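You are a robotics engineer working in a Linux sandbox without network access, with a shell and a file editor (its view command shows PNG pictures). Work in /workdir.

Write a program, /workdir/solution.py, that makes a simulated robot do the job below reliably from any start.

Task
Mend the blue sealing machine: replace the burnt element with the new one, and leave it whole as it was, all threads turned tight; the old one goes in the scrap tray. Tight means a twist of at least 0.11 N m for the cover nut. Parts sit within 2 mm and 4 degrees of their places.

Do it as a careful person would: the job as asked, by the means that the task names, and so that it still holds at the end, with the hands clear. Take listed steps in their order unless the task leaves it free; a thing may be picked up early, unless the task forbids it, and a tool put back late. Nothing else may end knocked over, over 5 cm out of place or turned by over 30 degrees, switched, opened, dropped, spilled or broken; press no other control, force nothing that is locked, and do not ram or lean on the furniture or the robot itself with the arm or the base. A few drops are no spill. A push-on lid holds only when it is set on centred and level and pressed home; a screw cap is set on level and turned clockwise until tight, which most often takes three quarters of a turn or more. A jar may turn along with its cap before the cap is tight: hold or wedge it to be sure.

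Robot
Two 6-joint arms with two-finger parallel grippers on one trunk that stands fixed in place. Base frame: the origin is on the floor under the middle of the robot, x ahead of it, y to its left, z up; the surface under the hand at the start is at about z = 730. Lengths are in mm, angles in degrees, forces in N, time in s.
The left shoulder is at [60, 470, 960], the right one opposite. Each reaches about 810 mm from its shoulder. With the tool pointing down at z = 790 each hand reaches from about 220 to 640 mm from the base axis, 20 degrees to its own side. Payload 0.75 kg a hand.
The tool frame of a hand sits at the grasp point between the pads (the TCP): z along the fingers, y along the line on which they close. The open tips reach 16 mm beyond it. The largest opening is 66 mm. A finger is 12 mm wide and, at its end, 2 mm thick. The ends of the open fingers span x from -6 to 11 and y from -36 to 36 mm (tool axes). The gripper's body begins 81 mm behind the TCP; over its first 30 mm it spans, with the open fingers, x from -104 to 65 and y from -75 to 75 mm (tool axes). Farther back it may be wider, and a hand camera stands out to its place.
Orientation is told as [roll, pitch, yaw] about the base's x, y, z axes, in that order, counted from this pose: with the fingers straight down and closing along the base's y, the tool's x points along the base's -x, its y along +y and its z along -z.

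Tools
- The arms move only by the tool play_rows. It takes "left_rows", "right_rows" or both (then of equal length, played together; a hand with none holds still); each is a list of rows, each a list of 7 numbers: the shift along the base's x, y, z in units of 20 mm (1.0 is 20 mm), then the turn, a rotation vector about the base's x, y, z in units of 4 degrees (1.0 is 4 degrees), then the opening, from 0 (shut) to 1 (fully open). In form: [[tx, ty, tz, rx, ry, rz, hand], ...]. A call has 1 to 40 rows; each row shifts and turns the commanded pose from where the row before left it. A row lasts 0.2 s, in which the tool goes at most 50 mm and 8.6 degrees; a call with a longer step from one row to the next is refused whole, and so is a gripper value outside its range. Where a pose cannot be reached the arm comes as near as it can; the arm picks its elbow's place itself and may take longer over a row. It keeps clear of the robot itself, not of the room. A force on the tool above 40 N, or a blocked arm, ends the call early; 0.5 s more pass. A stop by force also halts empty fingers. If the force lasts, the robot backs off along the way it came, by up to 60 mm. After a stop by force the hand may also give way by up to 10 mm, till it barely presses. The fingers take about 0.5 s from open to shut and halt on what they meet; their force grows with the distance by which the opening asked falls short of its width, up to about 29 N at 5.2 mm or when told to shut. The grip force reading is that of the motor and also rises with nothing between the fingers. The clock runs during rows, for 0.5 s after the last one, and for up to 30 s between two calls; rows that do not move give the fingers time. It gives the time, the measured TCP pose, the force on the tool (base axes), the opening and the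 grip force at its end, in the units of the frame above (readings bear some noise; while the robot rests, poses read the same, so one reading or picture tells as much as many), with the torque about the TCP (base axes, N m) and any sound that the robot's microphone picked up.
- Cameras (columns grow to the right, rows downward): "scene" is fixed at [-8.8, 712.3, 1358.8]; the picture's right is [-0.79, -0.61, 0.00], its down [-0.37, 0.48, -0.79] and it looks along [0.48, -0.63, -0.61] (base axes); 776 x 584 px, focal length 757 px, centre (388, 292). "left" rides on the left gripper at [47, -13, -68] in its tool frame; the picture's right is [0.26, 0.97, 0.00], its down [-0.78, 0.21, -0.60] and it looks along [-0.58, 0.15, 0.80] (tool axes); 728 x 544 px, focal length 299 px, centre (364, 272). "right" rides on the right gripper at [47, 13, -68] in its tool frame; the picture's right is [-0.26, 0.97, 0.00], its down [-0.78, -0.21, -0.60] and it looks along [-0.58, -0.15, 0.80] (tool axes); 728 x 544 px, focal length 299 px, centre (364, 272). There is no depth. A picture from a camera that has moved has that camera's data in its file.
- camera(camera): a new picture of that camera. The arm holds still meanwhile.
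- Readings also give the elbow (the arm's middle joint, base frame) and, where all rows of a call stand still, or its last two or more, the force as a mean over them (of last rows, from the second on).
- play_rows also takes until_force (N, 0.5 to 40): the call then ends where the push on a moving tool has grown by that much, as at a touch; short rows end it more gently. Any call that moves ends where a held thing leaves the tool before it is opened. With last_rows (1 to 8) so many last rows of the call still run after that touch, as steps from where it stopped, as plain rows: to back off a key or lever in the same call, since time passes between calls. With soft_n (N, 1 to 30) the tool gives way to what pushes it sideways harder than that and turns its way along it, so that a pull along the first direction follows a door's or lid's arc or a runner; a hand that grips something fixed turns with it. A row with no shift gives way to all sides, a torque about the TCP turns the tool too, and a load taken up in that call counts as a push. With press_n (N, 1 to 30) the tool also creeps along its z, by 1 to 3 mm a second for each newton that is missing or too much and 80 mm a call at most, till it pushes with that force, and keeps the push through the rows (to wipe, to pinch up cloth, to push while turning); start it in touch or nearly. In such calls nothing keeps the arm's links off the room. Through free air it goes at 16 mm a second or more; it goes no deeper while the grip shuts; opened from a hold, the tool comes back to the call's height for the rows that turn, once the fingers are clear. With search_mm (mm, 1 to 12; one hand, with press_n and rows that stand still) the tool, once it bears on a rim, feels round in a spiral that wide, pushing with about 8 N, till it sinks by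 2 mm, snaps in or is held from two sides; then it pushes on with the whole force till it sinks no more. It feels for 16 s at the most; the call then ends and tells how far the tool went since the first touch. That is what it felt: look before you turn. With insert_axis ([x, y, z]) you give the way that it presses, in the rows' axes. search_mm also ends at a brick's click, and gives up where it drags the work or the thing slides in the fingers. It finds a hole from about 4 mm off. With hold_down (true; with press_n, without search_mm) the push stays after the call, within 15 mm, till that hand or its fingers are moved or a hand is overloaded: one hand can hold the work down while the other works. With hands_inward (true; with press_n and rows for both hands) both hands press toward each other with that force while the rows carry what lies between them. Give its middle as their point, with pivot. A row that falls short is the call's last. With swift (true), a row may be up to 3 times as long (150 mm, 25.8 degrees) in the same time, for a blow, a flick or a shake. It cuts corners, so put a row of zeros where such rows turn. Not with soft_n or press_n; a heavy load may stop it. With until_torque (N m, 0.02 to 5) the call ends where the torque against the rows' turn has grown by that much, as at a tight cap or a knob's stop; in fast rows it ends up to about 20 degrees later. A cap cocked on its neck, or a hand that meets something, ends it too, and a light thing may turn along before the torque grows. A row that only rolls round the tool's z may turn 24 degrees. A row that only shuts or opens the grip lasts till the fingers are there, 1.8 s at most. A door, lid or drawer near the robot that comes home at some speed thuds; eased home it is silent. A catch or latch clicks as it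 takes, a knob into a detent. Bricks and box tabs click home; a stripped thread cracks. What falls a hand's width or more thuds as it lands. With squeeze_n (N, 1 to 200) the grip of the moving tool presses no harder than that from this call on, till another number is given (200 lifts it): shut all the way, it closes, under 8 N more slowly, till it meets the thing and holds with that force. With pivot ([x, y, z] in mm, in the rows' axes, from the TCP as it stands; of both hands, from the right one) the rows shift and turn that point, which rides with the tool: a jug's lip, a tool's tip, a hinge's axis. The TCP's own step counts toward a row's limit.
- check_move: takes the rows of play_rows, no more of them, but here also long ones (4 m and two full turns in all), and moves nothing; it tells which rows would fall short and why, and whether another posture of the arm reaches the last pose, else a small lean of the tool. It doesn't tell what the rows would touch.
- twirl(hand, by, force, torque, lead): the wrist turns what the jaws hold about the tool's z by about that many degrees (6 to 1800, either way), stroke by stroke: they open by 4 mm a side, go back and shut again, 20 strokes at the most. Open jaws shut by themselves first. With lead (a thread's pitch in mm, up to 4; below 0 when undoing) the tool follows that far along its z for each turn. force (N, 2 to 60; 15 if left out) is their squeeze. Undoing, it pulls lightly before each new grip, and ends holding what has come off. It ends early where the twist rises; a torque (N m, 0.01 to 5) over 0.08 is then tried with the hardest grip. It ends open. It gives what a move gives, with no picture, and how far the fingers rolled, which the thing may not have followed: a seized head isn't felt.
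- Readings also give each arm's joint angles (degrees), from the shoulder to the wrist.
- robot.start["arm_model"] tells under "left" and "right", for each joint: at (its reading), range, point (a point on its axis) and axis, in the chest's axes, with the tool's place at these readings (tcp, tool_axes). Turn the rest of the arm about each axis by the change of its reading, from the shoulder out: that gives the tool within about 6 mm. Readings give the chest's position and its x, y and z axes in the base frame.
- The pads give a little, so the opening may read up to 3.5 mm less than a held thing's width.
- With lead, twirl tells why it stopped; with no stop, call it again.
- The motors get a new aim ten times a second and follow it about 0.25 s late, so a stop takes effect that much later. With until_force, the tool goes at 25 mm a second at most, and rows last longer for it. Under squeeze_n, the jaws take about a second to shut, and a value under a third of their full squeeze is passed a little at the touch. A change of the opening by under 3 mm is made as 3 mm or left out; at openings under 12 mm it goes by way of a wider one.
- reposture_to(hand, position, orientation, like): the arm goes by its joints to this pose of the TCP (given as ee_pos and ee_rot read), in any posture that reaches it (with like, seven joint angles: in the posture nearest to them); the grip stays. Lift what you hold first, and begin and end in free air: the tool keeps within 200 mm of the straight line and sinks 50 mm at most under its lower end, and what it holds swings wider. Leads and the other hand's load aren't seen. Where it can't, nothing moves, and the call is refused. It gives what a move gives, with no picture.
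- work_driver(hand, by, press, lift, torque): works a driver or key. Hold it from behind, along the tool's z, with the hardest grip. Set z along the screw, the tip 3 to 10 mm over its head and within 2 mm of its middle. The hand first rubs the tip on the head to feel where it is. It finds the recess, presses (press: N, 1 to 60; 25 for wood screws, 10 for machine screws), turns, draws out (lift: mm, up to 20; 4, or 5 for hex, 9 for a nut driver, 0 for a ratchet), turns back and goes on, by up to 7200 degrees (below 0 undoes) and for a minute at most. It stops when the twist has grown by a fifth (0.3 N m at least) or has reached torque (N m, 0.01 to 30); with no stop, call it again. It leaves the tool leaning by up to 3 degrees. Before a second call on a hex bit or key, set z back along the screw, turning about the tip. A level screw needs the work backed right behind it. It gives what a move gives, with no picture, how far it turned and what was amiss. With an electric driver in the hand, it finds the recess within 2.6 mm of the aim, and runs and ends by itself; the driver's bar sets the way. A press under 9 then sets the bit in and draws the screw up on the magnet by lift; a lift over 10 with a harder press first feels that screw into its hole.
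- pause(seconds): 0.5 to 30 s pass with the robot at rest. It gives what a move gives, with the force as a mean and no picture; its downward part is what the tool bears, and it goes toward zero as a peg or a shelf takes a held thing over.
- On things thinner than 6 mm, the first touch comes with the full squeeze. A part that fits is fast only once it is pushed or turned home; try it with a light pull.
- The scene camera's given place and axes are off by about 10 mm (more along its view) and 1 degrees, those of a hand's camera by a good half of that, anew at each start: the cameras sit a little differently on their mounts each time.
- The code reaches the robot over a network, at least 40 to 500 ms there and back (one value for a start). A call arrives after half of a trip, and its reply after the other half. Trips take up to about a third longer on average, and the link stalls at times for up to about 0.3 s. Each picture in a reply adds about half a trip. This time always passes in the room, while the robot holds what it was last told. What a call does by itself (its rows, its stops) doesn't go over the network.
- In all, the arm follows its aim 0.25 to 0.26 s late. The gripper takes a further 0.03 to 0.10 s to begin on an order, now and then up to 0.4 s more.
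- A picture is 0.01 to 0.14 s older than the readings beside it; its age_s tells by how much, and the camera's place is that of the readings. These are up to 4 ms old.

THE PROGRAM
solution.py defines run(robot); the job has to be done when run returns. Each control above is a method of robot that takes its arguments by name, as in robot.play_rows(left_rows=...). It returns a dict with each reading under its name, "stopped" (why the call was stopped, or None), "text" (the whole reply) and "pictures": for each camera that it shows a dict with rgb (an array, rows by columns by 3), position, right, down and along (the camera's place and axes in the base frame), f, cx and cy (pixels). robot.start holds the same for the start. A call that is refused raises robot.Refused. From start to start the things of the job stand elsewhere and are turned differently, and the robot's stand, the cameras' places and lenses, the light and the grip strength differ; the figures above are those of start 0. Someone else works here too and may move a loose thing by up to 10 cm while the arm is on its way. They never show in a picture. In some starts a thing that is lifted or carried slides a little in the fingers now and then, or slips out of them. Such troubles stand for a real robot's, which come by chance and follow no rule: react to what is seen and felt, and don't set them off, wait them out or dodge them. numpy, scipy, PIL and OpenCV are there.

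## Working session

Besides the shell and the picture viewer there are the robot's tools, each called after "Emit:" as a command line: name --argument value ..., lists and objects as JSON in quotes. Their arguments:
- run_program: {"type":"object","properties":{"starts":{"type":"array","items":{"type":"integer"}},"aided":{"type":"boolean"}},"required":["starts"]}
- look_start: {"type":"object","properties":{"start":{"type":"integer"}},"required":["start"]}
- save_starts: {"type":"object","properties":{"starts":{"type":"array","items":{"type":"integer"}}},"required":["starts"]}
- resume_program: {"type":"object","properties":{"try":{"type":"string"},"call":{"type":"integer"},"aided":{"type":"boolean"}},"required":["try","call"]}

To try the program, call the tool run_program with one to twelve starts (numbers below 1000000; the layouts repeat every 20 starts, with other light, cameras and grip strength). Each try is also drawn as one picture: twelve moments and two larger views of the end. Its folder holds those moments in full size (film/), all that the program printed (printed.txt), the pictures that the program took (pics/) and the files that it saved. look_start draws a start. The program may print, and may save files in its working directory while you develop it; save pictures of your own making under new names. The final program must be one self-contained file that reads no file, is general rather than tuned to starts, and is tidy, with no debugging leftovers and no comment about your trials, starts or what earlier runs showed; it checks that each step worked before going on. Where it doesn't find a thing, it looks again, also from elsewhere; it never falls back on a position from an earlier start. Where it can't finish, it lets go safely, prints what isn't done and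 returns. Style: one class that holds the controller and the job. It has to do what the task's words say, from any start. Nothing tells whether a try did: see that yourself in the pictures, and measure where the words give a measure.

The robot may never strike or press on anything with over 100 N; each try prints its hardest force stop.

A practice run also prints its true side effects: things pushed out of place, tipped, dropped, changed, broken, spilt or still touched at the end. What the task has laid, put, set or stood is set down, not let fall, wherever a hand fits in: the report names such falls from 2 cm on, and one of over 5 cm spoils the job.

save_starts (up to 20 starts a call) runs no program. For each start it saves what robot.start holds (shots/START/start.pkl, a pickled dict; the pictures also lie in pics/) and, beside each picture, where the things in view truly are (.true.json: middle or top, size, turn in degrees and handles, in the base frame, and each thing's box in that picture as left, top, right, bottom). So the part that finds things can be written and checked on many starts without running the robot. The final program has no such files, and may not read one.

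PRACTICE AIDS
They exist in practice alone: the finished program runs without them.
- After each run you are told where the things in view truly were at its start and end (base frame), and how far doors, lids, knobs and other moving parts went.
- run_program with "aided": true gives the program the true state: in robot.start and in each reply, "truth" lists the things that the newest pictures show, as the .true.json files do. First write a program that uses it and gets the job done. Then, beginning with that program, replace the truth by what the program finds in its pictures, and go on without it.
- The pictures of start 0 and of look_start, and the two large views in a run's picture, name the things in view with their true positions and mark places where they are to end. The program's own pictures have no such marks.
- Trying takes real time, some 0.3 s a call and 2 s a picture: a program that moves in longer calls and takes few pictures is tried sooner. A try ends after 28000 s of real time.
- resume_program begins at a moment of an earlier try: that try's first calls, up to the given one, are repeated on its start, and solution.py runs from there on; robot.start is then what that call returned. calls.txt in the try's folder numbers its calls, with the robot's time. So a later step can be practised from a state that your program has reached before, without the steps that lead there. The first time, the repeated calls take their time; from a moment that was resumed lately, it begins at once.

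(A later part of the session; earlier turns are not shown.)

```bash
cd /workdir && sed -n 720,1010p dev/job.py; cat dev/m11.py; cat dev/model.py
```

```text
            shift = apply(flat((0, 0, 0), 137.5 * attempt), (0.7 * np.sqrt(attempt), 0, 0))[:2]
            if self.lower(name, shift):
                return
            self.press(0)
            self.move(raised(self.where("tool"), entry + 9 - self.height(name)), pace=3)
        raise RuntimeError(f"the {name} does not go on")

    def swing_in(self):
        """Swings the pressed element to and fro, ever wider, so that an end that rides on its post drops over it."""
        self.press(8)
        self.steer([self.aim + WRIST * (1.2 + 0.8 * t) * np.sin(2 * np.pi * t) for t in np.linspace(0, 3, 76)])

    def face_down(self, name):
        """Looks whether the element lies with the brass of its eyelets underneath."""
        self.locate(name)
        view, pose = self.picture(), inverse(self.where("camera")) @ self.where(name)
        spots = [dots((-5, 5), (-95, -81, 81, 95), 4), *(lathe([(4.5, 4)], post, 12) for post in POSTS)]
        colours = (pixels_at(view["soft"], project(view, apply(pose, points))[None])[0] + 15 for points in spots)
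        plain, *eyelets = (np.median(rgb[:, 1] / rgb[:, 2]) for rgb in colours)
        return max(eyelets) < 1.15 * plain

    def turn_over(self, name):
        """Sweeps the element over the sealer, which holds its long end back so that it swings round in the pads."""
        self.fetch(name)
        first, *sweep = (backed(self.where("sealer") @ frame((x, 0, z), turn((0, lean, 0)) @ DOWN), TIP - 2)
                         for x, z, lean in SWEEP)
        self.travel(first)
        self.grip(0, 6)
        self.follow(self.path_through(sweep, 8))
        self.grip(0, 200)
        self.poses[name] = frame(axes=turn((0, 0, 180))) @ self.poses[name]
        self.put(name)
        if self.face_down(name):
            raise RuntimeError(f"the {name} lies face down")

    # ---- the nuts ----

    def rise(self, nut):
        return self.off_home(nut)[2]

    def on_stud(self, nut):
        return np.linalg.norm(self.off_home(nut)[:2]) < 3 and abs(self.rise(nut)) < THREAD + 4

    def nut_grasp(self, nut, yaw=0.0, deep=False):
        """The tool round a nut on its stud: clear of the cover's ridge, or deep with the nut amid the pads."""
        tips = PLATE + 8 if deep else max(RIDGE_TOP + 1.3, PLATE + self.rise(nut) + 7)
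        return self.over((*HOMES[nut][:2, 3], tips + TIP), yaw) @ frame((-2.3 if deep else -1.0, 0, 0))

    def off_axis(self, nut):
        return np.linalg.norm(gap(self.where("tool"), self.where(nut))[:2])

    def wrist_for(self, pose):
        return self.angles_for(pose, self.angles * (1 - WRIST))[5]

    def roll_round(self, nut, pose):
        """Rolls the open fingers round a nut to the turn of a pose, their tips lifted over the cover's ridge."""
        sunk = RIDGE_TOP + TIP - self.where("tool")[2, 3]
        if sunk > 0.5:
            self.move(raised(self.where("tool"), sunk + 1.3), pace=8)
        swing = self.spin * (self.wrist_for(pose) - self.angles[5])
        if abs(swing) > 5 and self.roll(swing, until_torque=SNAGGED):
            raise RuntimeError(f"the fingers caught on something round the {nut}")

    def straddle(self, nut, pose):
        """Brings the open fingers round a nut: from above, unless they are there already."""
        if abs(self.wrist_for(pose) - self.angles[5]) > 95:
            self.roll_round(nut, pose)
        if self.off_axis(nut) > 3 and gap(pose, self.where("tool"))[2] > 8:
            self.settle(raised(pose, self.where(nut)[2, 3] + 21 + TIP - pose[2, 3]), (2, 1.5, 2))
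        self.settle(pose, (1.1, 1.5, 1), tries=6)

    def clasp(self, nut, pose, squeeze):
        self.straddle(nut, pose)
        self.grip(0, squeeze)
        if self.sense("width") < GRIPS["nut"][1] - 3.5:
            raise RuntimeError(f"the fingers missed the {nut}")

    def let_nut_go(self, nut, opening):
        """Opens the fingers; if they have crept off the nut's axis, lifts them clear of it."""
        self.press(0)
        self.grip(opening)
        if self.off_axis(nut) > 4.5:
            self.move(raised(self.where("tool"), 18), pace=8)

    def see_nut(self, nut):
        """Looks at a nut between the open fingers, and so at how high it stands."""
        self.poses[nut] = raised(HOMES[nut], self.rise(nut))
        self.roll_round(nut, self.nut_grasp(nut))
        if self.look(nut, (0, 0.5, 1, 0, 0, 0)):
            return
        self.locate("sealer")
        self.travel(raised(self.nut_grasp(nut), 15), 30.0)
        if not self.look(nut, (0, 0.5, 3, 0, 0, 0)):
            self.lose(nut)
            raise RuntimeError(f"the {nut} is not on its stud")

    def stroke(self, nut, by, behind):
        """Spins a free nut, gripping lightly unless it is behind, and bearing against any creep of the sealer."""
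        crept = (self.where(nut) - HOMES[nut])[:2, 3]
        yaw = -self.spin * self.wrist_for(self.nut_grasp(nut)) - by / 2
        self.clasp(nut, self.nut_grasp(nut, yaw), 8 + 5 * float(np.clip(behind - 1, 0, 2)))
        self.press(5.5, -3 * crept / max(np.linalg.norm(crept), 6))
        if self.roll(by, until_torque=SNAGGED):
            raise RuntimeError(f"the fingers caught on something round the {nut}")
        self.let_nut_go(nut, 30.0)
        self.see_nut(nut)

    def wrench(self, nut, by, pace, **options):
        """Turns a nut a little with the hardest grip; tells whether the torque stopped it."""
        self.clasp(nut, self.nut_grasp(nut, -by / 2, deep=True), 200)
        self.press(0)
        stopped = self.roll(by, pace, **options)
        self.let_nut_go(nut, 27.0)
        return "torque" in (stopped or "")

    def go_to_nut(self, nut):
        self.locate("sealer")
        self.travel(raised(self.nut_grasp(nut), 15), 30.0)
        self.see_nut(nut)

    def unscrew(self, nut):
        """Breaks a nut loose and spins it up till it stands free on the end of its thread."""
        self.attach(nut, "sealer")
        self.go_to_nut(nut)
        spun = self.rise(nut) - 0.6
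        if spun < 1:
            self.wrench(nut, 70, 6)
            self.move(self.nut_grasp(nut))
            self.grip(30.0)
            spun = 0
        for _ in range(12):
            self.stroke(nut, STROKE, spun - self.rise(nut))
            spun += 0.9 * PITCH
            if spun > THREAD and self.rise(nut) > THREAD - 0.8 * (spun - THREAD):
                return
        raise RuntimeError(f"the {nut} does not come loose")

    def tighten(self, nut):
        """Spins a nut down to just above its seat, then turns it till the torque rises and the pads slip."""
        if self.on_stud(nut) and (self.carriers[nut] == "sealer" or self.rise(nut) < THREAD - 1.5):
            self.attach(nut, "sealer")
            self.go_to_nut(nut)
            left = self.rise(nut) - 1
        else:
            self.fetch(nut)
            self.insert(nut)
            self.let_nut_go(nut, 30.0)
            self.attach(nut, "sealer", self.where("sealer") @ raised(HOMES[nut], THREAD))
            self.see_nut(nut)
            left = THREAD
        while (rise := max(left, self.rise(nut) - 2)) > 0.6:
            if left < -4:
                self.lose(nut)
                raise RuntimeError(f"the {nut} does not go down")
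            by = min(STROKE, 360 * (rise - 0.3) / PITCH)
            self.stroke(nut, -by, self.rise(nut) - max(left, 1))
            left -= by / 360 * PITCH
        self.grip(27.0)
        if not any(self.wrench(nut, -80, 3, until_torque=TIGHT) for _ in range(20)):
            raise RuntimeError(f"the {nut} does not get tight")
        for _ in range(2):
            self.wrench(nut, -24, 1)
        self.move(raised(self.where("tool"), 20), pace=8)
        self.check_home(nut)

    # ---- the job ----

    def check_home(self, name):
        """Looks from above whether a part sits in its place."""
        self.attach(name, "sealer", self.where("sealer") @ HOMES[name])
        place = apply(self.where("sealer"), HOMES[name][:3, 3] * (0, 0.5, 0))
        for yaw in (0, -45):
            view = self.view_from(place, TRAVEL_Z, yaw)
            if self.look(name, SEATED[kind(name)], view, 0.45 if kind(name) in ROUND else 0.75):
                if abs(self.off_home(name)[2]) < 2.5 and tilt_of(self.poses[name]) < 2:
                    return
        self.lose(name)
        raise RuntimeError(f"the {name} does not sit in its place")

    def survey(self, name):
        """Finds the new element, and notes the two blocks that bear it as things in the hand's way."""
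        self.locate(name)
        if self.where(name)[2, 3] > 10:
            self.attach("blocks", "board", self.where(name))

    def park(self, name):
        """Takes a part off the sealer and sets it down on the board."""
        if not self.lies(name):
            if name in NUTS and self.on_stud(name):
                self.unscrew(name)
            self.room_for(name)
            self.pick(name)
            self.put(name)
            if not self.look(name):
                self.locate(name)
        if not self.lies(name):
            raise RuntimeError(f"the {name} does not lie on the board")

    def in_tray(self, name):
        """Looks whether a part lies in the tray, which is made its room."""
        self.locate("tray")
        self.rooms[name] = self.where("tray") @ frame((0, 0, 4))
        if self.carriers[name] == "board":
            self.locate(name)
        ends = apply(inverse(self.where("tray")) @ self.where(name), dots((0,), (-98, 98), 0))
        return (np.abs(ends) < (36, 125, 9)).all()

    def scrap(self, name):
        if not self.in_tray(name):
            self.pick(name)
            self.in_tray(name)
            self.put(name)
            if not self.in_tray(name):
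                raise RuntimeError(f"the {name} is not in the tray")

    def fit(self, name):
        """Takes a part up and sets it on its pins; a cap is pressed till it snaps."""
        if name == "cover" and self.lies(name):
            self.travel(self.over((0, 20, 135), -90), 66.0)
            if not self.look():
                self.locate("sealer")
        if name == NEW:
            self.rooms.setdefault(name, self.where(name))
            if self.face_down(name):
                self.turn_over(name)
        self.fetch(name)
        self.replies = ""
        self.insert(name)
        if name == NEW:
            self.swing_in()
        for force in (14, 20, 26) if name in CAPS else ():
            self.press(force)
            if "snap" in self.replies:
                break
        self.release(name, "sealer", self.where("sealer") @ HOMES[name])
        self.check_home(name)
        if name in CAPS and self.replies.rfind("snap") <= self.replies.rfind("pop"):
            raise RuntimeError(f"the {name} did not snap on")

    def inspect(self, name):
        """A last look at the tray and at every outer part of the sealer."""
        self.scrap(OLD)
        self.locate(name)
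        view = self.picture()
        for part in (*NUTS, *CAPS, "cover"):
            if not self.look(part, SEATED[kind(part)], view):
                self.check_home(part)

    def recover(self):
        """After a mishap: lifts the hand clear, sets down what it holds and finds what is lost."""
        if not self.hand:
            return
        self.dropped()
        held = self.holding()
        if held in self.rooms and np.linalg.norm(gap(self.where(held), self.rooms[held])[:3]) < 50:
            del self.rooms[held]
        self.press(0)
        if not self.holding() and self.opening == 0:
            self.grip(min(self.sense("width") + 8, 66))
        self.reach(self.lifted(self.where("tool"), TRAVEL_Z), pace=10)
        if not self.dropped() and self.holding():
            self.put(self.holding())
        for name in HOMES:
            if name in self.poses and name not in self.carriers:
                self.locate(name)

    def attempt(self, action, *arguments):
        """Does something; gives what went wrong, if anything."""
        try:
            action(*arguments)
        except (RuntimeError, ValueError, LookupError, self.robot.Refused) as mishap:
            return str(mishap)
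        return None

    def run(self):
        """Takes the steps in order; after a mishap it recovers and takes that step again."""
        mishaps = []
        while self.todo and len(mishaps) < 6:
            step, name = self.todo[0]
            mishap = (mishaps and self.attempt(self.recover)) or self.attempt(getattr(self, step), name)
            if mishap:
                mishaps.append(mishap)
            else:
                mishaps, self.todo = [], self.todo[1:]
        if self.todo:
            if self.attempt(self.recover) and self.holding():
                self.attempt(self.put, self.holding(), self.source)
            print(f"Stopped because {mishaps[-1]}. Not done:", "; ".join(" ".join(step) for step in self.todo))
        else:
            self.attempt(self.travel, self.over((-20, 0, 240)))
            print("The sealer is mended.")

def resumed(robot):
    import glob
    for f in glob.glob("/workdir/runs/*/*.pkl"):
        if "/look" in f or not any(w in f for w in WANT):
            continue
        d = _pickle.load(open(f, "rb"))
        now = d["state"]["now"]
        if abs(now["t"] - robot.start["t"]) < 3 and np.linalg.norm(np.subtract(now[d["state"]["hand"] + "_ee_pos"], robot.start[d["state"]["hand"] + "_ee_pos"])) < 2:
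            print("resumed", f)
            return Dev(robot, f[len("/workdir/runs/"):-4])
    raise SystemExit("no checkpoint")


WANT = ["063_start302/mishap1.", "063_start319/scrap_oldelement."]


def run(robot):
    d = resumed(robot)
    print(d.attempt(d.recover))
    usual = GRIPS["old"]
    GRIPS["old"] = GRIPS["new"]
    d.rooms.pop(OLD, None)
    Dev.face_down = lambda self, name: False
    print(d.attempt(d.turn_over, OLD))
    GRIPS["old"] = usual
    d.lose(OLD)
    log("== lost")
    print(d.attempt(d.recover))
    print(d.attempt(d.scrap, OLD))


# ---- the things of the job and the arm ----

# The sealer's frame lies on the work board under the middle of its body, y away from the hinge, z up.
# A part's frame lies in the middle of its underside, y along its length. The robot's trunk is in the base frame.
BOARD_Z = 740.0
DECK, PLATE, BED, STRIP = 57.0, 59.0, 63.0, 67.0
RIDGE_TOP, STUD_TOP, POST_TOP = 70.0, 71.5, 75.0
THREAD, PITCH = 6.0, 1.0
STUDS = [(-28.0, 42.0), (28.0, -42.0)]
POSTS = [(0.0, 88.0), (0.0, -88.0)]
NUTS, CAPS, ELEMENTS = ("nut 1", "nut 2"), ("cap 1", "cap 2"), ("old element", "new element")
OLD, NEW = ELEMENTS
HOMES = {**{nut: frame((*stud, PLATE)) for nut, stud in zip(NUTS, STUDS)},
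         **{cap: frame((*post, STRIP)) for cap, post in zip(CAPS, POSTS)},
         "cover": frame((0, 0, DECK)), OLD: frame((0, 0, BED)), NEW: frame((0, 0, BED))}

BODY = box((-40, -135, 0), (40, 135, DECK), 4)
EYELETS = [lathe([(5.75, 3.9), (5.75, 4)], post, 24) for post in POSTS]
TIP = 16.0
FINGER_END = np.array([(-2.15, 0.26, TIP), (7.75, 0.26, TIP), (8.15, 1.5, TIP), (-2.15, 1.5, TIP),
                       (-5.45, 0.26, -14), (10.25, 0.26, -14), (14.45, 13.75, -14), (-5.45, 13.75, -14)])
FINGER_ROOT = np.array([*FINGER_END[4:], (-20, 0.26, -60), (15, 0.26, -60), (27, 36, -45), (-11, 36, -45)])
FINGER_LINK = np.array(box((-14, 8, -70), (12, 62, -24)))
FINGERS = {"finger 0": -1, "finger 1": 1}
SHAPES = {
    "sealer": [
        solid(BODY, "blue", lambda x, y, z: (z > 8) & (abs(y) > 75)),
        solid(BODY, "blue", lambda x, y, z: (z > 8) & (abs(y) <= 75), hides=False, under=("cover",)),
        solid(box((-21, -137, DECK), (21, -115, 109))),
        solid(box((-16, -365, 86), (16, -115, 116))),
        solid(box((-8, -325, 110), (8, -180, 134))),
        solid(box((-51, -102, 18), (-40, -78, 42))),
        solid(box((-4.3, -98, BED - 1), (4.3, 98, BED)), "not blue", under=ELEMENTS),
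        *(solid(lathe([(2.4, BED), (2.4, 72), (1.3, POST_TOP)], post, 20), "brown", lambda x, y, z: z > BED + 1,
                under=ELEMENTS, spacing=1) for post in POSTS),
        *(solid(lathe([(3, DECK), (3, STUD_TOP - 0.7), (2.3, STUD_TOP)], stud, 20), "not blue",
                lambda x, y, z: z > DECK + 3, under=("cover",), spacing=1) for stud in STUDS)],
    "nut": [solid(lathe([(10.75, 4.8), (11.15, 5.3), (11.15, 16.3), (10.75, 17)]), "any"),
            solid(lathe([(3.1, 16.9), (3.1, 17)], sides=20), "dark", hides=False, spacing=1)],
    "cap": [solid(lathe([(7.65, 0), (7.97, 13.7), (7.1, 15)]), "red")],
    "cover": [
        solid(box((-38, -70, 0), (38, 70, 2)), "steel", lambda x, y, z: (abs(x) > 13) & (abs(x) < 35)),
        solid(box((-38, -70, 0), (38, 70, 2)), "steel", lambda x, y, z: abs(x) > 37, hides=False, under=("cover",)),
        solid(box((-11, -70, 2), (11, 70, RIDGE_TOP - DECK)), "brown", lambda x, y, z: (z > 12.9) & (abs(y) < 69)),
        *(solid(lathe([(3.8, 0.9), (3.8, 1.1)], stud, 24), "any", hides=False, under=("cover",), spacing=1)
          for stud in STUDS)],
    "old": [solid(box((-7, -98, 0), (7, 98, 4)), "dark", under=(OLD,)),
            *(solid(eyelet, "yellow", hides=False, under=CAPS, spacing=2.5) for eyelet in EYELETS)],
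    "new": [solid(box((-7, -98, 0), (7, 98, 4))),
            solid(box((-7, -98, 3.9), (7, 98, 4)), "pale", hides=False, under=("cover",)),
            *(solid(eyelet, "not pale", hides=False, under=CAPS) for eyelet in EYELETS),
            *(solid(lathe([(2.85, 3.9), (2.85, 4)], post, 20), "dark", hides=False, under=(NEW,), spacing=0.7)
              for post in POSTS)],
    "blocks": [solid(box((-5, y - 5, -14), (5, y + 5, -0.5))) for y in (-60, 60)],
    "trunk": [solid(box((-200, -700, BOARD_Z), (180, 700, 850)), spacing=100)],
    "tray": [solid([p for x in (-30, 30) for y in (-115, 115) for p in lathe([(10, 0), (10, 22)], (x, y), 16)],
                   "yellow", lambda x, y, z: z > 21, hides=False),
             solid(box((-35, -120, 0), (35, 120, 4)))],
    **{finger: [solid(FINGER_END * (1, side, 1), "dark", lambda x, y, z: (z > -13.9) & ((x > 0) | (abs(y) < 0.3))),
                solid(FINGER_ROOT * (1, side, 1)), solid(FINGER_LINK * (1, side, 1))]
       for finger, side in FINGERS.items()},
}
# Points on and round an element.
MIDDLE, FLANKS = dots((-4, 4), range(-75, 76, 15), 4), dots((-13, 13), range(-90, 91, 20), 4)
ENDS, BEYOND = dots((-4, 4), (-78, 78), 4), dots((-3, 3), (-104, 104), 4)
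# For each kind of thing: colours, and points in its frame that show them.
MARKS = {
    "whole sealer": [("blue", dots((-30, -18, 18, 30), (-105, -85, 80, 95, 110, 125), DECK)),
                     ("blue", dots((-12, 12), (-135, -150, -165, -180), 100)),
                     ("not blue", dots((-20, 0, 20), (-50, -25, 0, 25, 50), 65) + dots((0,), (230, 260), 65)),
                     ("red", dots((0,), (-88, 88), 78))],
    "sealer": [("blue", dots((-34, -20, 20, 34), (-108, -90, 80, 104, 128), DECK)), ("not blue", rim(50, 145, DECK))],
    "nut": [("grey", lathe([(7, 17)], sides=12)), ("not grey", lathe([(21, 17)], sides=16))],
    "cap": [("red", lathe([(4, 15)], sides=8)), ("not red", lathe([(17, 15)], sides=16))],
    "cover": [("grey", dots((-33, -18, 18, 33), range(-64, 65, 16), 2)), ("not grey", rim(45, 77, 2)),
              ("brown", dots((-6, 6), range(-64, 65, 16), 13))],
    "old": [("dark", MIDDLE), ("not dark", FLANKS), ("dark", ENDS), ("not dark", BEYOND), ("not yellow", MIDDLE)],
    "new": [("pale", MIDDLE), ("not pale", FLANKS), ("pale", ENDS), ("not pale", BEYOND + dots((0,), (-88, 88), 4))],
    "tray": [("yellow", rim(32, 117, 20)), ("not yellow", rim(50, 135, 20))],
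}
WOOD = np.array([168.0, 148.0, 112.0])
TWINS = {name: other for pair in (NUTS, CAPS, ELEMENTS) for name, other in (pair, pair[::-1])}

# For each kind of part: the grasp point in its frame, its width and the opening to come with.
GRIPS = {"nut": ((2, 0, 22), 22.5, 32), "cap": ((0, 0, 19), 16, 27), "cover": ((0, 0, 21), 22, 34),
         "old": ((0, 0, 13.5), 14, 26), "new": ((0, 48, 13.5), 14, 26)}
# Heights of a part's underside: where it meets the tips of its pins, and where it comes to rest on them.
SEATS = {"nut": (STUD_TOP - 0.8, PLATE + THREAD), "cap": (POST_TOP, STRIP), "cover": (STUD_TOP, DECK),
         "new": (POST_TOP, BED)}
STROKE = 334.0  # the wrist's longest turn
TIGHT, SNAGGED = 0.12, 0.3  # N m: of a tight nut, and of fingers that meet something as they roll
LEAN = 22.0  # of the hand, where it cannot come square to a part
# The way of the pads across the sealer that turns an element over: x, z and the hand's lean.
SWEEP = [(-163, 135, 45), (-143, 135, 45), (-113, 162, 30), (-78, 181, 15), (-40, 188, 0), (22, 163, 0), (68, 118, 0),
         (75, 68, 0)]
TRAVEL_Z = 145.0
REACH = (260.0, 560.0)  # level distances from the shoulder at which the hand works well
# Places round the sealer from which the board is looked over.
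LOOKOUTS = [(-165, 40), (-10, 240), (-110, -330), (-90, 60), (-110, -130), (-110, 260), (70, 100), (70, -150)]
STEPS = [("calibrate", "arm"), ("locate", "tray"), ("survey", NEW),
         *(("park", name) for name in (*NUTS, "cover", *CAPS)), ("scrap", OLD),
         *(("fit", name) for name in (NEW, *CAPS, "cover")), *(("tighten", nut) for nut in NUTS), ("inspect", "sealer")]

# The arm: which of the seven readings are joints, and per joint the range left spare, its dead band,
# the lead that bears the arm's weight (all degrees) and its stiffness (N m a radian).
DOWN = np.diag([-1.0, 1.0, -1.0])
JOINTS = [0, 1, 3, 4, 5, 6]
SPARE = np.array([3, 3, 3, 3, 3, 10])
FRICTION = np.array([0.22, 0.65, 0.35, 0.25, 0.12, 0.42])
SAG = np.array([0.0, -0.68, -0.5, 0.0, 0.0, 0.0])
STIFFNESS = np.array([43.0, 265.0, 250.0, 10.0, 37.0, 10.4])
FOLDED = [0, -15, 0, 108, 0, 87, 0]  # the readings of an arm that stands aside
WRIST = np.eye(6)[5]
STILL = np.zeros(6)

# How far a body may be from where it is believed to be: mm along, and degrees about, its own axes.
LEVEL = (0, 0, 1.2, 0.3, 0.3, 0)
SLID = (2.5, 2.5, 0, 0, 0, 1.0)
PLAY = (0.6, 0.6, 0, 0, 0, 0.3)
ROUND = ("nut", "cap")
STRIPS = ("old", "new")
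LOOSE = {**dict.fromkeys(ROUND, (3, 3, 0.3, 0, 0, 0)), **dict.fromkeys(STRIPS, (3, 3, 1, 0, 0, 1.5)),
         "cover": (3, 3, 0.3, 0, 0, 1.5), "tray": (4, 4, 0.3, 0, 0, 2), "sealer": SLID}
ASKEW = {**dict.fromkeys(STRIPS, (3, 3, 2, 1.5, 0, 1.5)), "cover": (3, 3, 2, 1.5, 1.5, 1.5)}
HELD = {**dict.fromkeys(ROUND, (2, 0.3, 1, 0, 0, 0)), **dict.fromkeys((*STRIPS, "cover"), (0.5, 2, 1, 1, 0.3, 0.5))}
SLIPPED = {**dict.fromkeys(ROUND, (5, 0, 4, 0, 4, 0)), **dict.fromkeys((*STRIPS, "cover"), (0, 5, 3, 4, 0, 0))}
SEATED = {"nut": (0.3, 0.3, 2, 0, 0, 0), "cap": (0.3, 0.3, 2, 0, 0, 0), "cover": (1, 1, 1, 0.5, 0.5, 0.6),
          "new": (0.4, 0.4, 1, 1, 0, 0.2)}
# The ways in which a thing that is sought may lie: how high over the ground, and how far from that it may be.
LYING = {**dict.fromkeys(ROUND, [(0, (4, 4, 5, 0, 0, 0))]),
         **dict.fromkeys(STRIPS, [(0, (4, 6, 2, 0, 0, 2)), (14, (4, 6, 2, 0, 0, 2)), (5, (4, 6, 8, 4, 0, 2))]),
         **dict.fromkeys(("tray", "sealer"), [(0, (6, 6, 0, 0, 0, 2))]),
         "cover": [(0, (6, 6, 2, 0, 0, 3)), (0, (6, 6, 8, 5, 5, 3))]}


def kind(name):
    return name if name in SHAPES else name.split()[0]


def upright(position, yaw=0.0):
    """Pose of the tool pointing straight down."""
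    return flat(position, yaw) @ frame(axes=DOWN)


def half_size(name):
    return np.abs(SHAPES[kind(name)][0]["corners"][:, :2]).max(0)


def hand_points(opening):
    """Points over the fingers and the gripper's body, in the tool's frame."""
    finger = [corners[:4] + share * (corners[4:] - corners[:4])
              for corners in (FINGER_END, FINGER_ROOT) for share in np.linspace(0, 1, 9)]
    link = dots((-18, 18), (0, 8, 17, 26), -16) + dots((-18, 18), (34, 42), -35)
    finger = np.vstack([*finger, link]) + (0, opening / 2, 0)
    return np.vstack([finger, finger * (1, -1, 1), dots(np.linspace(-104, 65, 12), np.linspace(-75, 75, 11), -81)])
```

```bash
cd /workdir && grep -vE "^      \." runs/076_start508/log.txt | tail -70 | cut -c1-220; ls runs/076_start508 runs/076_start508/film
```

```text
look 34 [133] board:0.79/186[ 0.62 -0.13 -0.09] sealer:0.79/186[ 0.17 -0.24 -0.06] cover:1.00/56[0.02 0.01 0.15]
look 35 [136] board:0.75/123[ 0.29 -0.06  0.01] sealer:0.75/123[0.31 0.23 0.22] cover:1.00/46[-0.36  0.01 -0.02]
look 36 [138] board:0.00/0[ 0.  0. -0.] sealer:0.00/0[0. 0. 0.] cover:0.00/0[0. 0. 0.] nut 1:0.84/58[0.15 0.   0.25]
look 37 [144] board:0.88/73[0.24 0.   0.01] sealer:0.00/0[0. 0. 0.] cover:0.00/0[0. 0. 0.] nut 1:0.88/73[-0.16 -0.15  0.01]
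   truth 
== checkpoint park_nut1 144 345.9
look 38 [147] board:0.97/382[ 0.14  0.03 -0.06] sealer:0.97/382[-0.12  0.51  0.07] cover:1.00/126[ 0.57  0.37 -0.11]
look 39 [149] board:0.99/345[ 0.42 -0.04 -0.1 ] sealer:0.99/345[-0.03  0.02 -0.06] cover:1.00/134[0.07 0.3  0.03] nut 2:0.95/73[ 0.07 -0.05]
   rise -0.05 [] []
   wrench 70 False [ 2.99  0.4  24.21]
look 40 [165] board:1.00/298[ 0.62 -0.06 -0.12] sealer:1.00/298[-0.17 -0.46  0.12] cover:1.00/108[ 0.   -0.05 -0.05] nut 2:1.00/75[0.   1.02]
   rise 0.97 [] []
look 41 [175] board:0.98/286[ 0.68 -0.04 -0.12] sealer:0.98/286[-0.2   0.25 -0.06] cover:1.00/107[ 0.01 -0.04 -0.04] nut 2:0.96/76[-0.09  0.87]
   rise 1.84 [] []
look 42 [185] board:0.99/298[ 0.72  0.01 -0.16] sealer:0.99/298[ 0.13  0.07 -0.  ] cover:1.00/111[-0.01  0.04  0.04] nut 2:0.98/75[-0.01  0.95]
   rise 2.79 [] []
look 43 [193] board:0.98/291[ 0.36 -0.06 -0.1 ] sealer:0.98/291[-0.32 -0.08  0.02] cover:1.00/111[-0.03 -0.03 -0.01] nut 2:0.94/76[-0.04  0.88]
   rise 3.68 [] []
look 44 [201] board:0.99/292[ 0.71 -0.04 -0.08] sealer:0.99/292[ 0.23 -0.02  0.02] cover:1.00/109[ 0.02  0.   -0.  ] nut 2:0.98/76[-0.05  0.92]
   rise 4.60 [] []
look 45 [210] board:0.99/281[ 0.81  0.05 -0.17] sealer:0.99/281[-0.14  0.33  0.08] cover:1.00/100[ 0.05 -0.04 -0.08] nut 2:0.97/76[-0.13  0.72]
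   rise 5.32 [] []
look 46 [222] board:0.97/292[ 0.65 -0.03 -0.13] sealer:0.97/292[ 0.42 -0.41 -0.08] cover:1.00/106[-0.08  0.01  0.07] nut 2:0.95/76[0.06 0.93]
   rise 6.25 [] []
look 47 [225] board:0.99/140[-0.09 -0.17 -0.  ] sealer:0.99/140[ 0.41 -0.25 -0.06] cover:0.98/49[ 0.13 -0.18  0.04]
look 48 [227] board:0.98/380[ 0.35 -0.06 -0.04] sealer:0.98/380[-0.3   0.43  0.01] cover:1.00/122[-0.14 -0.11 -0.04]
look 49 [229] board:0.99/346[ 0.23 -0.13  0.09] sealer:0.99/346[-0.19 -0.22 -0.04] cover:1.00/134[0.06 0.32 0.07]
look 50 [231] board:1.00/337[ 0.79 -0.01 -0.05] sealer:1.00/337[0.05 0.29 0.01] cover:1.00/131[-0.06  0.01  0.04]
look 51 [233] board:0.99/291[ 0.76 -0.02 -0.12] sealer:0.99/291[-0.16 -0.08  0.03] cover:1.00/105[ 0.06 -0.02 -0.04]
look 52 [236] board:1.00/261[ 0.38 -0.02  0.02] sealer:1.00/261[-0.15 -0.2  -0.04] cover:1.00/128[-0.04  0.08  0.05]
look 53 [238] board:0.00/0[-0. -0. -0.] sealer:0.00/0[0. 0. 0.] cover:0.00/0[0. 0. 0.] nut 2:0.89/59[-0.04  0.05 -0.27]
look 54 [245] board:0.90/80[ 0.67 -0.03 -0.  ] sealer:0.25/7[ 0.01 -1.66  0.1 ] cover:0.25/7[ 0.   -0.1   0.01] nut 2:0.95/73[1.42 1.15 0.01]
   truth 
== checkpoint park_nut2 245 575.2
look 55 [248] board:0.00/0[0. 0. 0.] sealer:0.00/0[0. 0. 0.] cover:0.00/0[1. 1. 0.]
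look 56 [250] board:0.99/330[ 0.26 -0.01 -0.04] sealer:0.99/330[ 0.43  0.04 -0.01] cover:1.00/125[-0.03 -0.27 -0.07]
look 57 [252] board:0.82/152[ 0.47  0.05 -0.11] sealer:0.82/152[ 0.47  0.01 -0.14] cover:0.73/96[ 0.27 -0.13 -0.04]
look 58 [255] board:0.83/151[-0.16  0.03 -0.05] sealer:0.83/151[-0.72 -0.92  0.11] cover:0.72/92[ 0.13  0.09 -0.  ]
look 59 [258] board:0.81/156[ 0.03  0.02 -0.1 ] sealer:0.81/156[ 0.01 -0.29  0.02] cover:0.69/93[ 0.12  0.06 -0.01]
   [261] stopped in row 11 (right hand): the held thing left the tool; the commanded pose is now the measured one
== MISHAP park ('cover',) RuntimeError('a move was stopped in row 11 (right hand): the held thing left the tool; the commanded pose is now the measured one') move <- travel <- put <- park <- wrapped
   truth 
== checkpoint mishap1 261 619.9
spot 60 [267] cover in board of 2 0.54 [-76.93  -4.79   9.46] yaw 3.2 tilt 0.0
spot 61 [267] cover in board of 4 0.55 [-79.85  -2.38  14.1 ] yaw 4.4 tilt 7.9
spot 62 [269] cover in board of 2 0.58 [-76.94  -0.49   8.14] yaw 2.5 tilt 0.0
spot 63 [269] cover in board of 4 0.74 [-79.68   3.11  10.75] yaw 1.3 tilt 15.5
spot 64 [271] cover in board of 2 0.54 [-79.66   3.46  16.83] yaw 1.5 tilt 0.0
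spot 65 [271] cover in board of 4 0.86 [-81.04   2.31  15.83] yaw 1.5 tilt 16.8
look 66 [271] board:0.81/414[ 0.41 -0.05 -0.02] sealer:0.72/148[ 0.18  1.05 -0.03] cover:0.86/266[ 0.11  0.02 -0.45  0.05 -0.07  0.01]
look 67 [273] board:0.82/411[ 0.44 -0.07 -0.03] sealer:0.70/148[0.59 0.8  0.01] cover:0.88/263[ 0.41 -0.41  0.17  0.12  0.03  0.08]
== MISHAP park ('cover',) RuntimeError('the hand has no room at the cover') approach <- pick <- park <- wrapped
   truth 
== checkpoint mishap2 273 652.5
look 68 [277] board:0.84/405[ 0.24 -0.05 -0.03] sealer:0.75/147[0.46 0.92 0.06] cover:0.90/258[-0.09  0.13 -0.1   0.02 -0.02  0.02]
== MISHAP park ('cover',) RuntimeError('the hand has no room at the cover') approach <- pick <- park <- wrapped
   truth 
== checkpoint mishap3 277 659.0
look 69 [281] board:0.84/407[ 0.32 -0.   -0.03] sealer:0.75/148[ 0.47  0.82 -0.02] cover:0.89/259[-0.04 -0.07  0.1   0.1   0.04 -0.03]
== MISHAP park ('cover',) RuntimeError('the hand has no room at the cover') approach <- pick <- park <- wrapped
   truth 
== checkpoint mishap4 281 665.5
look 70 [285] board:0.83/408[ 0.34  0.   -0.  ] sealer:0.73/148[0.2  0.85 0.03] cover:0.89/260[-0.23  0.1  -0.14 -0.18 -0.1  -0.04]
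== MISHAP park ('cover',) RuntimeError('the hand has no room at the cover') approach <- pick <- park <- wrapped
   truth 
== checkpoint mishap5 285 672.2
look 71 [289] board:0.83/405[ 0.33 -0.05 -0.03] sealer:0.74/147[0.47 0.8  0.06] cover:0.88/258[ 0.29 -0.14  0.04  0.02  0.03  0.05]
== MISHAP park ('cover',) RuntimeError('the hand has no room at the cover') approach <- pick <- park <- wrapped
   truth 
== checkpoint mishap6 289 678.6
runs/076_start508:
calibrate_arm.pkl
calls.txt
film
film.png
locate_tray.pkl
log.txt
look001.pkl
look002.pkl
look003.pkl
look004.pkl
look005.pkl
look006.pkl
look007.pkl
look008.pkl
look009.pkl
look010.pkl
look011.pkl
look012.pkl
look013.pkl
look014.pkl
look015.pkl
look016.pkl
look017.pkl
look018.pkl
look019.pkl
look020.pkl
look021.pkl
look022.pkl
look023.pkl
look024.pkl
look025.pkl
look026.pkl
look027.pkl
look028.pkl
look029.pkl
look030.pkl
look031.pkl
look032.pkl
look033.pkl
look034.pkl
look035.pkl
look036.pkl
look037.pkl
look038.pkl
look039.pkl
look040.pkl
look041.pkl
look042.pkl
look043.pkl
look044.pkl
look045.pkl
look046.pkl
look047.pkl
look048.pkl
look049.pkl
look050.pkl
look051.pkl
look052.pkl
look053.pkl
look054.pkl
look055.pkl
look056.pkl
look057.pkl
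look058.pkl
look059.pkl
look060.pkl
look061.pkl
look062.pkl
look063.pkl
look064.pkl
look065.pkl
look066.pkl
look067.pkl
look068.pkl
look069.pkl
look070.pkl
look071.pkl
mishap1.pkl
mishap2.pkl
mishap3.pkl
mishap4.pkl
mishap5.pkl
mishap6.pkl
park_nut1.pkl
park_nut2.pkl
pics
printed.txt
solution.py
survey_newelement.pkl

runs/076_start508/film:
00_0s.png
01_20s.png
02_53s.png
03_99s.png
04_128s.png
05_164s.png
06_208s.png
07_259s.png
08_324s.png
09_446s.png
10_557s.png
11_683s.png
```

```bash
cd /workdir && python3 dev/lk.py 2 1 076_start508:60,63,65,67 && cat dev/debug.py dev/lk.py; sed -n 1,60p runs/076_start508/printed.txt | cut -c1-300 | tail -20
```

```text
import os as _os
import pickle as _pickle
import traceback as _traceback
from PIL import Image as _Image
np.set_printoptions(precision=2, suppress=True, linewidth=200)
_log = None


def log(*a):
    global _log
    _log = _log or open("log.txt", "w", buffering=1)
    print(*a, file=_log)


class Counted:
    def __init__(self, robot, calls=0):
        self._robot, self.calls, self.start, self.Refused = robot, calls, robot.start, robot.Refused
        self.truth = {}

    def __getattr__(self, name):
        def call(**k):
            self.calls += 1
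            reply = getattr(self._robot, name)(**k)
            if reply.get("truth"):
                self.truth = reply["truth"]
            skip = ("stops so far", "t:", "left_", "right_", "chest", "left joints", "right joints")
            text = " | ".join(l for l in reply["text"].split("\n") if l.strip() and not l.startswith(skip))
            if text and name != "camera":
                log(f"   [{self.calls}] {text[:300]}")
            return reply
        return call


def draw(view, bodies, placed, scale=2):
    image = cv2.resize(view["rgb"], None, fx=scale, fy=scale, interpolation=cv2.INTER_CUBIC).clip(0, 255).astype(np.uint8)
    scene = [(s, p) for b, p in zip(bodies, placed) for s in b]
    for shape, pose in scene:
        if shape["colour"]:
            for p in outline(view, shape, pose, scene)[1]:
                cv2.circle(image, tuple(np.rint(((p + .5) * scale - .5) * 16).astype(int)), 10, (0, 255, 0), -1, cv2.LINE_AA, 4)
    return image


class Dev(Mender):
    shots = 0
    trace = False

    def __init__(self, robot, state=None):
        if state is None:
            super().__init__(Counted(robot))
        else:
            d = _pickle.load(open("/workdir/runs/" + state + ".pkl", "rb"))
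            self.__dict__.update(d["state"])
            self.robot = Counted(robot, d.get("calls", 0))
            Dev.shots = d.get("shots", 0)
            self.__dict__.setdefault("rooms", {})
            self.__dict__.setdefault("sag", SAG)
            self.__dict__.setdefault("adrift", True)
            self.__dict__.setdefault("absent", set())
            self.__dict__.setdefault("tried", [])
            self.ranges = np.array(robot.start["arm_model"][self.hand]["range"])[JOINTS] if "arm_model" in robot.start else np.array([[-175, 175], [-104, 70], [2, 178], [-175, 175], [-105, 126], [-175, 175]])
            self.todo = [t for t in self.todo if not (t[0] == "fit" and t[1] in NUTS)]

    def truth(self, name):
        return [t["centre"] + [t["yaw"], t["tilt"]] for t in self.robot.truth if name in t["name"] and "yaw" in t and "centre" in t]

    def say(self, tag=""):
        tool = self.where("tool")
        rel = inverse(self.where("sealer")) @ tool
        log(f"{tag} [{self.robot.calls}] t={self.now['t']} p={rel[:3, 3]} yaw={yaw_of(rel):.1f} tilt={np.degrees(rel[:2, 2])} F={self.sense('contact_force')} M={self.sense('moment')} w={self.sense('width')} g={self.sense('gripper_force')} lag={self.aim - self.angles - SAG} sag={self.sag - SAG} q={self.angles.round().astype(int)}")

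    def steer(self, aims, rest=2, **options):
        stopped = super().steer(aims, rest, **options)
        if "sealer" in self.poses and hasattr(self, "angles"):
            self.say("      .")
        return stopped

    def state(self):
        state = {k: v for k, v in self.__dict__.items() if k not in ("robot", "now", "replies")}
        state["replies"] = ""
        state["now"] = {k: v for k, v in self.now.items() if k not in ("pictures", "truth")}
        return state

    def dump(self, name, **more):
        _pickle.dump({"state": self.state(), "calls": self.robot.calls, "shots": Dev.shots, **more}, open(name + ".pkl", "wb"))

    def checkpoint(self, name):
        self.dump(name)
        log("== checkpoint", name, self.robot.calls, self.now["t"])

    def keep(self, view, **more):
        Dev.shots += 1
        slim = {k: v for k, v in view.items() if k not in ("rgb", "soft")}
        jpg = cv2.imencode(".jpg", view["rgb"].clip(0, 255).astype(np.uint8), [cv2.IMWRITE_JPEG_QUALITY, 96, cv2.IMWRITE_JPEG_SAMPLING_FACTOR, cv2.IMWRITE_JPEG_SAMPLING_FACTOR_444])[1]
        self.dump(f"look{Dev.shots:03d}", view=slim, jpg=jpg, truth=self.robot.truth, **more)

    quiet = False

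    def fit_view(self, view, doubts, covariance=None, reaches=(6, 4, 3)):
        steps, covariance, outlines = super().fit_view(view, doubts, covariance, reaches)
        if not Dev.quiet:
            layout = self.layout(steps)
            self.keep(view, doubts=doubts, x=np.ravel(list(steps.values())), placed=[inverse(layout["camera"]) @ layout[n] for n in self.bodies()])
            log(f"look {Dev.shots} [{self.robot.calls}]", " ".join(f"{n}:{share_found(*outlines[n]):.2f}/{outlines[n][0].sum():.0f}{s[np.array(doubts[n]) > 0]}" for n, s in steps.items()))
        return steps, covariance, outlines

    def best_fit(self, name, carrier, poses, doubt, view):
        Dev.quiet = True
        best = super().best_fit(name, carrier, poses, doubt, view)
        Dev.quiet = False
        pose = best[1] if best[1] is None else self.where(carrier) @ best[1]
        self.keep(view, spot=(name, (best[0], pose)))
        log(f"spot {Dev.shots} [{self.robot.calls}] {name} in {carrier} of {len(poses)} {best[0]:.2f}", pose is not None and f"{pose[:3, 3]} yaw {yaw_of(pose):.1f} tilt {tilt_of(pose):.1f}")
        return best

    def sight_sealer(self, *a):
        r = super().sight_sealer(*a)
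        log("sight", r[0], r[1][:3, 3], yaw_of(r[1]))
        return r

    def truths(self):
        short = {"new element": "new", "non-stick cover": "cover", "terminal cap": "cap", "cover nut": "nut", "burnt element": "old", "blue sealing machine": "sealer", "scrap tray": "tray"}
        return " ".join(f"{short[t['name']]}({','.join(str(int(v)) for v in t['centre'])};{t['yaw']:.0f};{t['tilt']:.0f})" for t in self.robot.truth if t["name"] in short and "yaw" in t and "centre" in t)

    def attempt(self, action, *arguments):
        def wrapped(*a):
            try:
                action(*a)
            except Exception as mishap:
                self.mishaps = getattr(self, "mishaps", 0) + 1
                log("== MISHAP", action.__name__, a, repr(mishap), " <- ".join(f.name for f in _traceback.extract_tb(mishap.__traceback__)[::-1]))
                log("   truth", self.truths())
                print(f"mishap t={self.now['t']:.0f} call {self.robot.calls}", action.__name__, *[x for x in a if isinstance(x, str)], str(mishap)[:90])
                self.checkpoint(f"mishap{self.mishaps}")
                raise
        result = super().attempt(wrapped, *arguments)
        if not result and self.todo and action.__name__ == self.todo[0][0]:
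            log("   truth", self.truths())
            todo, self.todo = self.todo, self.todo[1:]
            self.checkpoint("_".join(todo[0]).replace(" ", ""))
            self.todo = todo
        return result

    def see_nut(self, nut):
        super().see_nut(nut)
        log(f"   rise {self.rise(nut):.2f}", self.truth("cover nut"), self.truth("blue"))

    def wrench(self, nut, by, pace, **options):
        result = super().wrench(nut, by, pace, **options)
        log("   wrench", by, result, apply(inverse(self.where("tool")), self.where(nut)[:3, 3]))
        return result
# offline helper: load looks, redraw, refit
import sys, pickle, glob
for _f in ('vis','model','job','debug'): exec(open(f'/workdir/dev/{_f}.py').read())
from PIL import Image
def log(*a): print(*a)
def load(run,k):
    run=glob.glob(f'/workdir/runs/{run}')[0]
    d=pickle.load(open(f'{run}/look{k:03d}.pkl','rb'))
    rgb=cv2.imdecode(d['jpg'],1).astype(np.float32); d['view'].update(rgb=rgb,soft=cv2.GaussianBlur(rgb,(0,0),1.2))
    m=Mender.__new__(Mender); m.__dict__.update(d['state']); d['m']=m
    return d
def render(d,scale=1):
    m=d['m']
    if 'spot' in d:
        name,(score,pose)=d['spot']
        im=draw(d['view'],[SHAPES[kind(name)]],[inverse(m.where('camera'))@pose],scale) if pose is not None else draw(d['view'],[],[],scale)
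    else:
        im=draw(d['view'],[m.shapes(n,m.owner(n,d['doubts'])) for n in m.bodies()],d['placed'],scale)
    cv2.putText(im,str(d['shots']),(8,im.shape[0]-10),0,.8,(255,255,0),2)
    return im
def save(ims,cols,f='/tmp/a.png',sc=1):
    ims=[cv2.resize(i,None,fx=sc,fy=sc,interpolation=cv2.INTER_AREA) for i in ims] if sc!=1 else ims
    h=max(i.shape[0] for i in ims);w=max(i.shape[1] for i in ims)
    W=np.zeros((h*((len(ims)+cols-1)//cols),w*cols,3),np.uint8)
    for j,i in enumerate(ims): W[j//cols*h:j//cols*h+i.shape[0],j%cols*w:j%cols*w+i.shape[1]]=i
    Image.fromarray(W).save(f)
if __name__=='__main__':
    # lk.py cols scale [crop=x0,y0,x1,y1] run:k,k,k ...
    cols,sc=int(sys.argv[1]),float(sys.argv[2]); ims=[]; crop=None
    for a in sys.argv[3:]:
        if a.startswith('crop='): crop=list(map(int,a[5:].split(','))); continue
        run,ks=a.split(':')
        for k in ks.split(','):
            s=max(1,int(np.ceil(sc))); d=load(run,int(k)); im=render(d,s)
            if crop: im=im[crop[1]*s:crop[3]*s,crop[0]*s:crop[2]*s].copy(); cv2.putText(im,k,(8,im.shape[0]-10),0,.8,(255,255,0),2)
            ims.append(im)
    save(ims,cols,sc=sc/s)
mishap t=620 call 261 park cover a move was stopped in row 11 (right hand): the held thing left the tool; the commanded pos
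mishap t=652 call 273 park cover the hand has no room at the cover
mishap t=659 call 277 park cover the hand has no room at the cover
mishap t=666 call 281 park cover the hand has no room at the cover
mishap t=672 call 285 park cover the hand has no room at the cover
mishap t=679 call 289 park cover the hand has no room at the cover
Stopped because the hand has no room at the cover. Not done: park cover; park cap 1; park cap 2; scrap old element; fit new element; fit cap 1; fit cap 2; fit cover; tighten nut 1; tighten nut 2; inspect sealer
```

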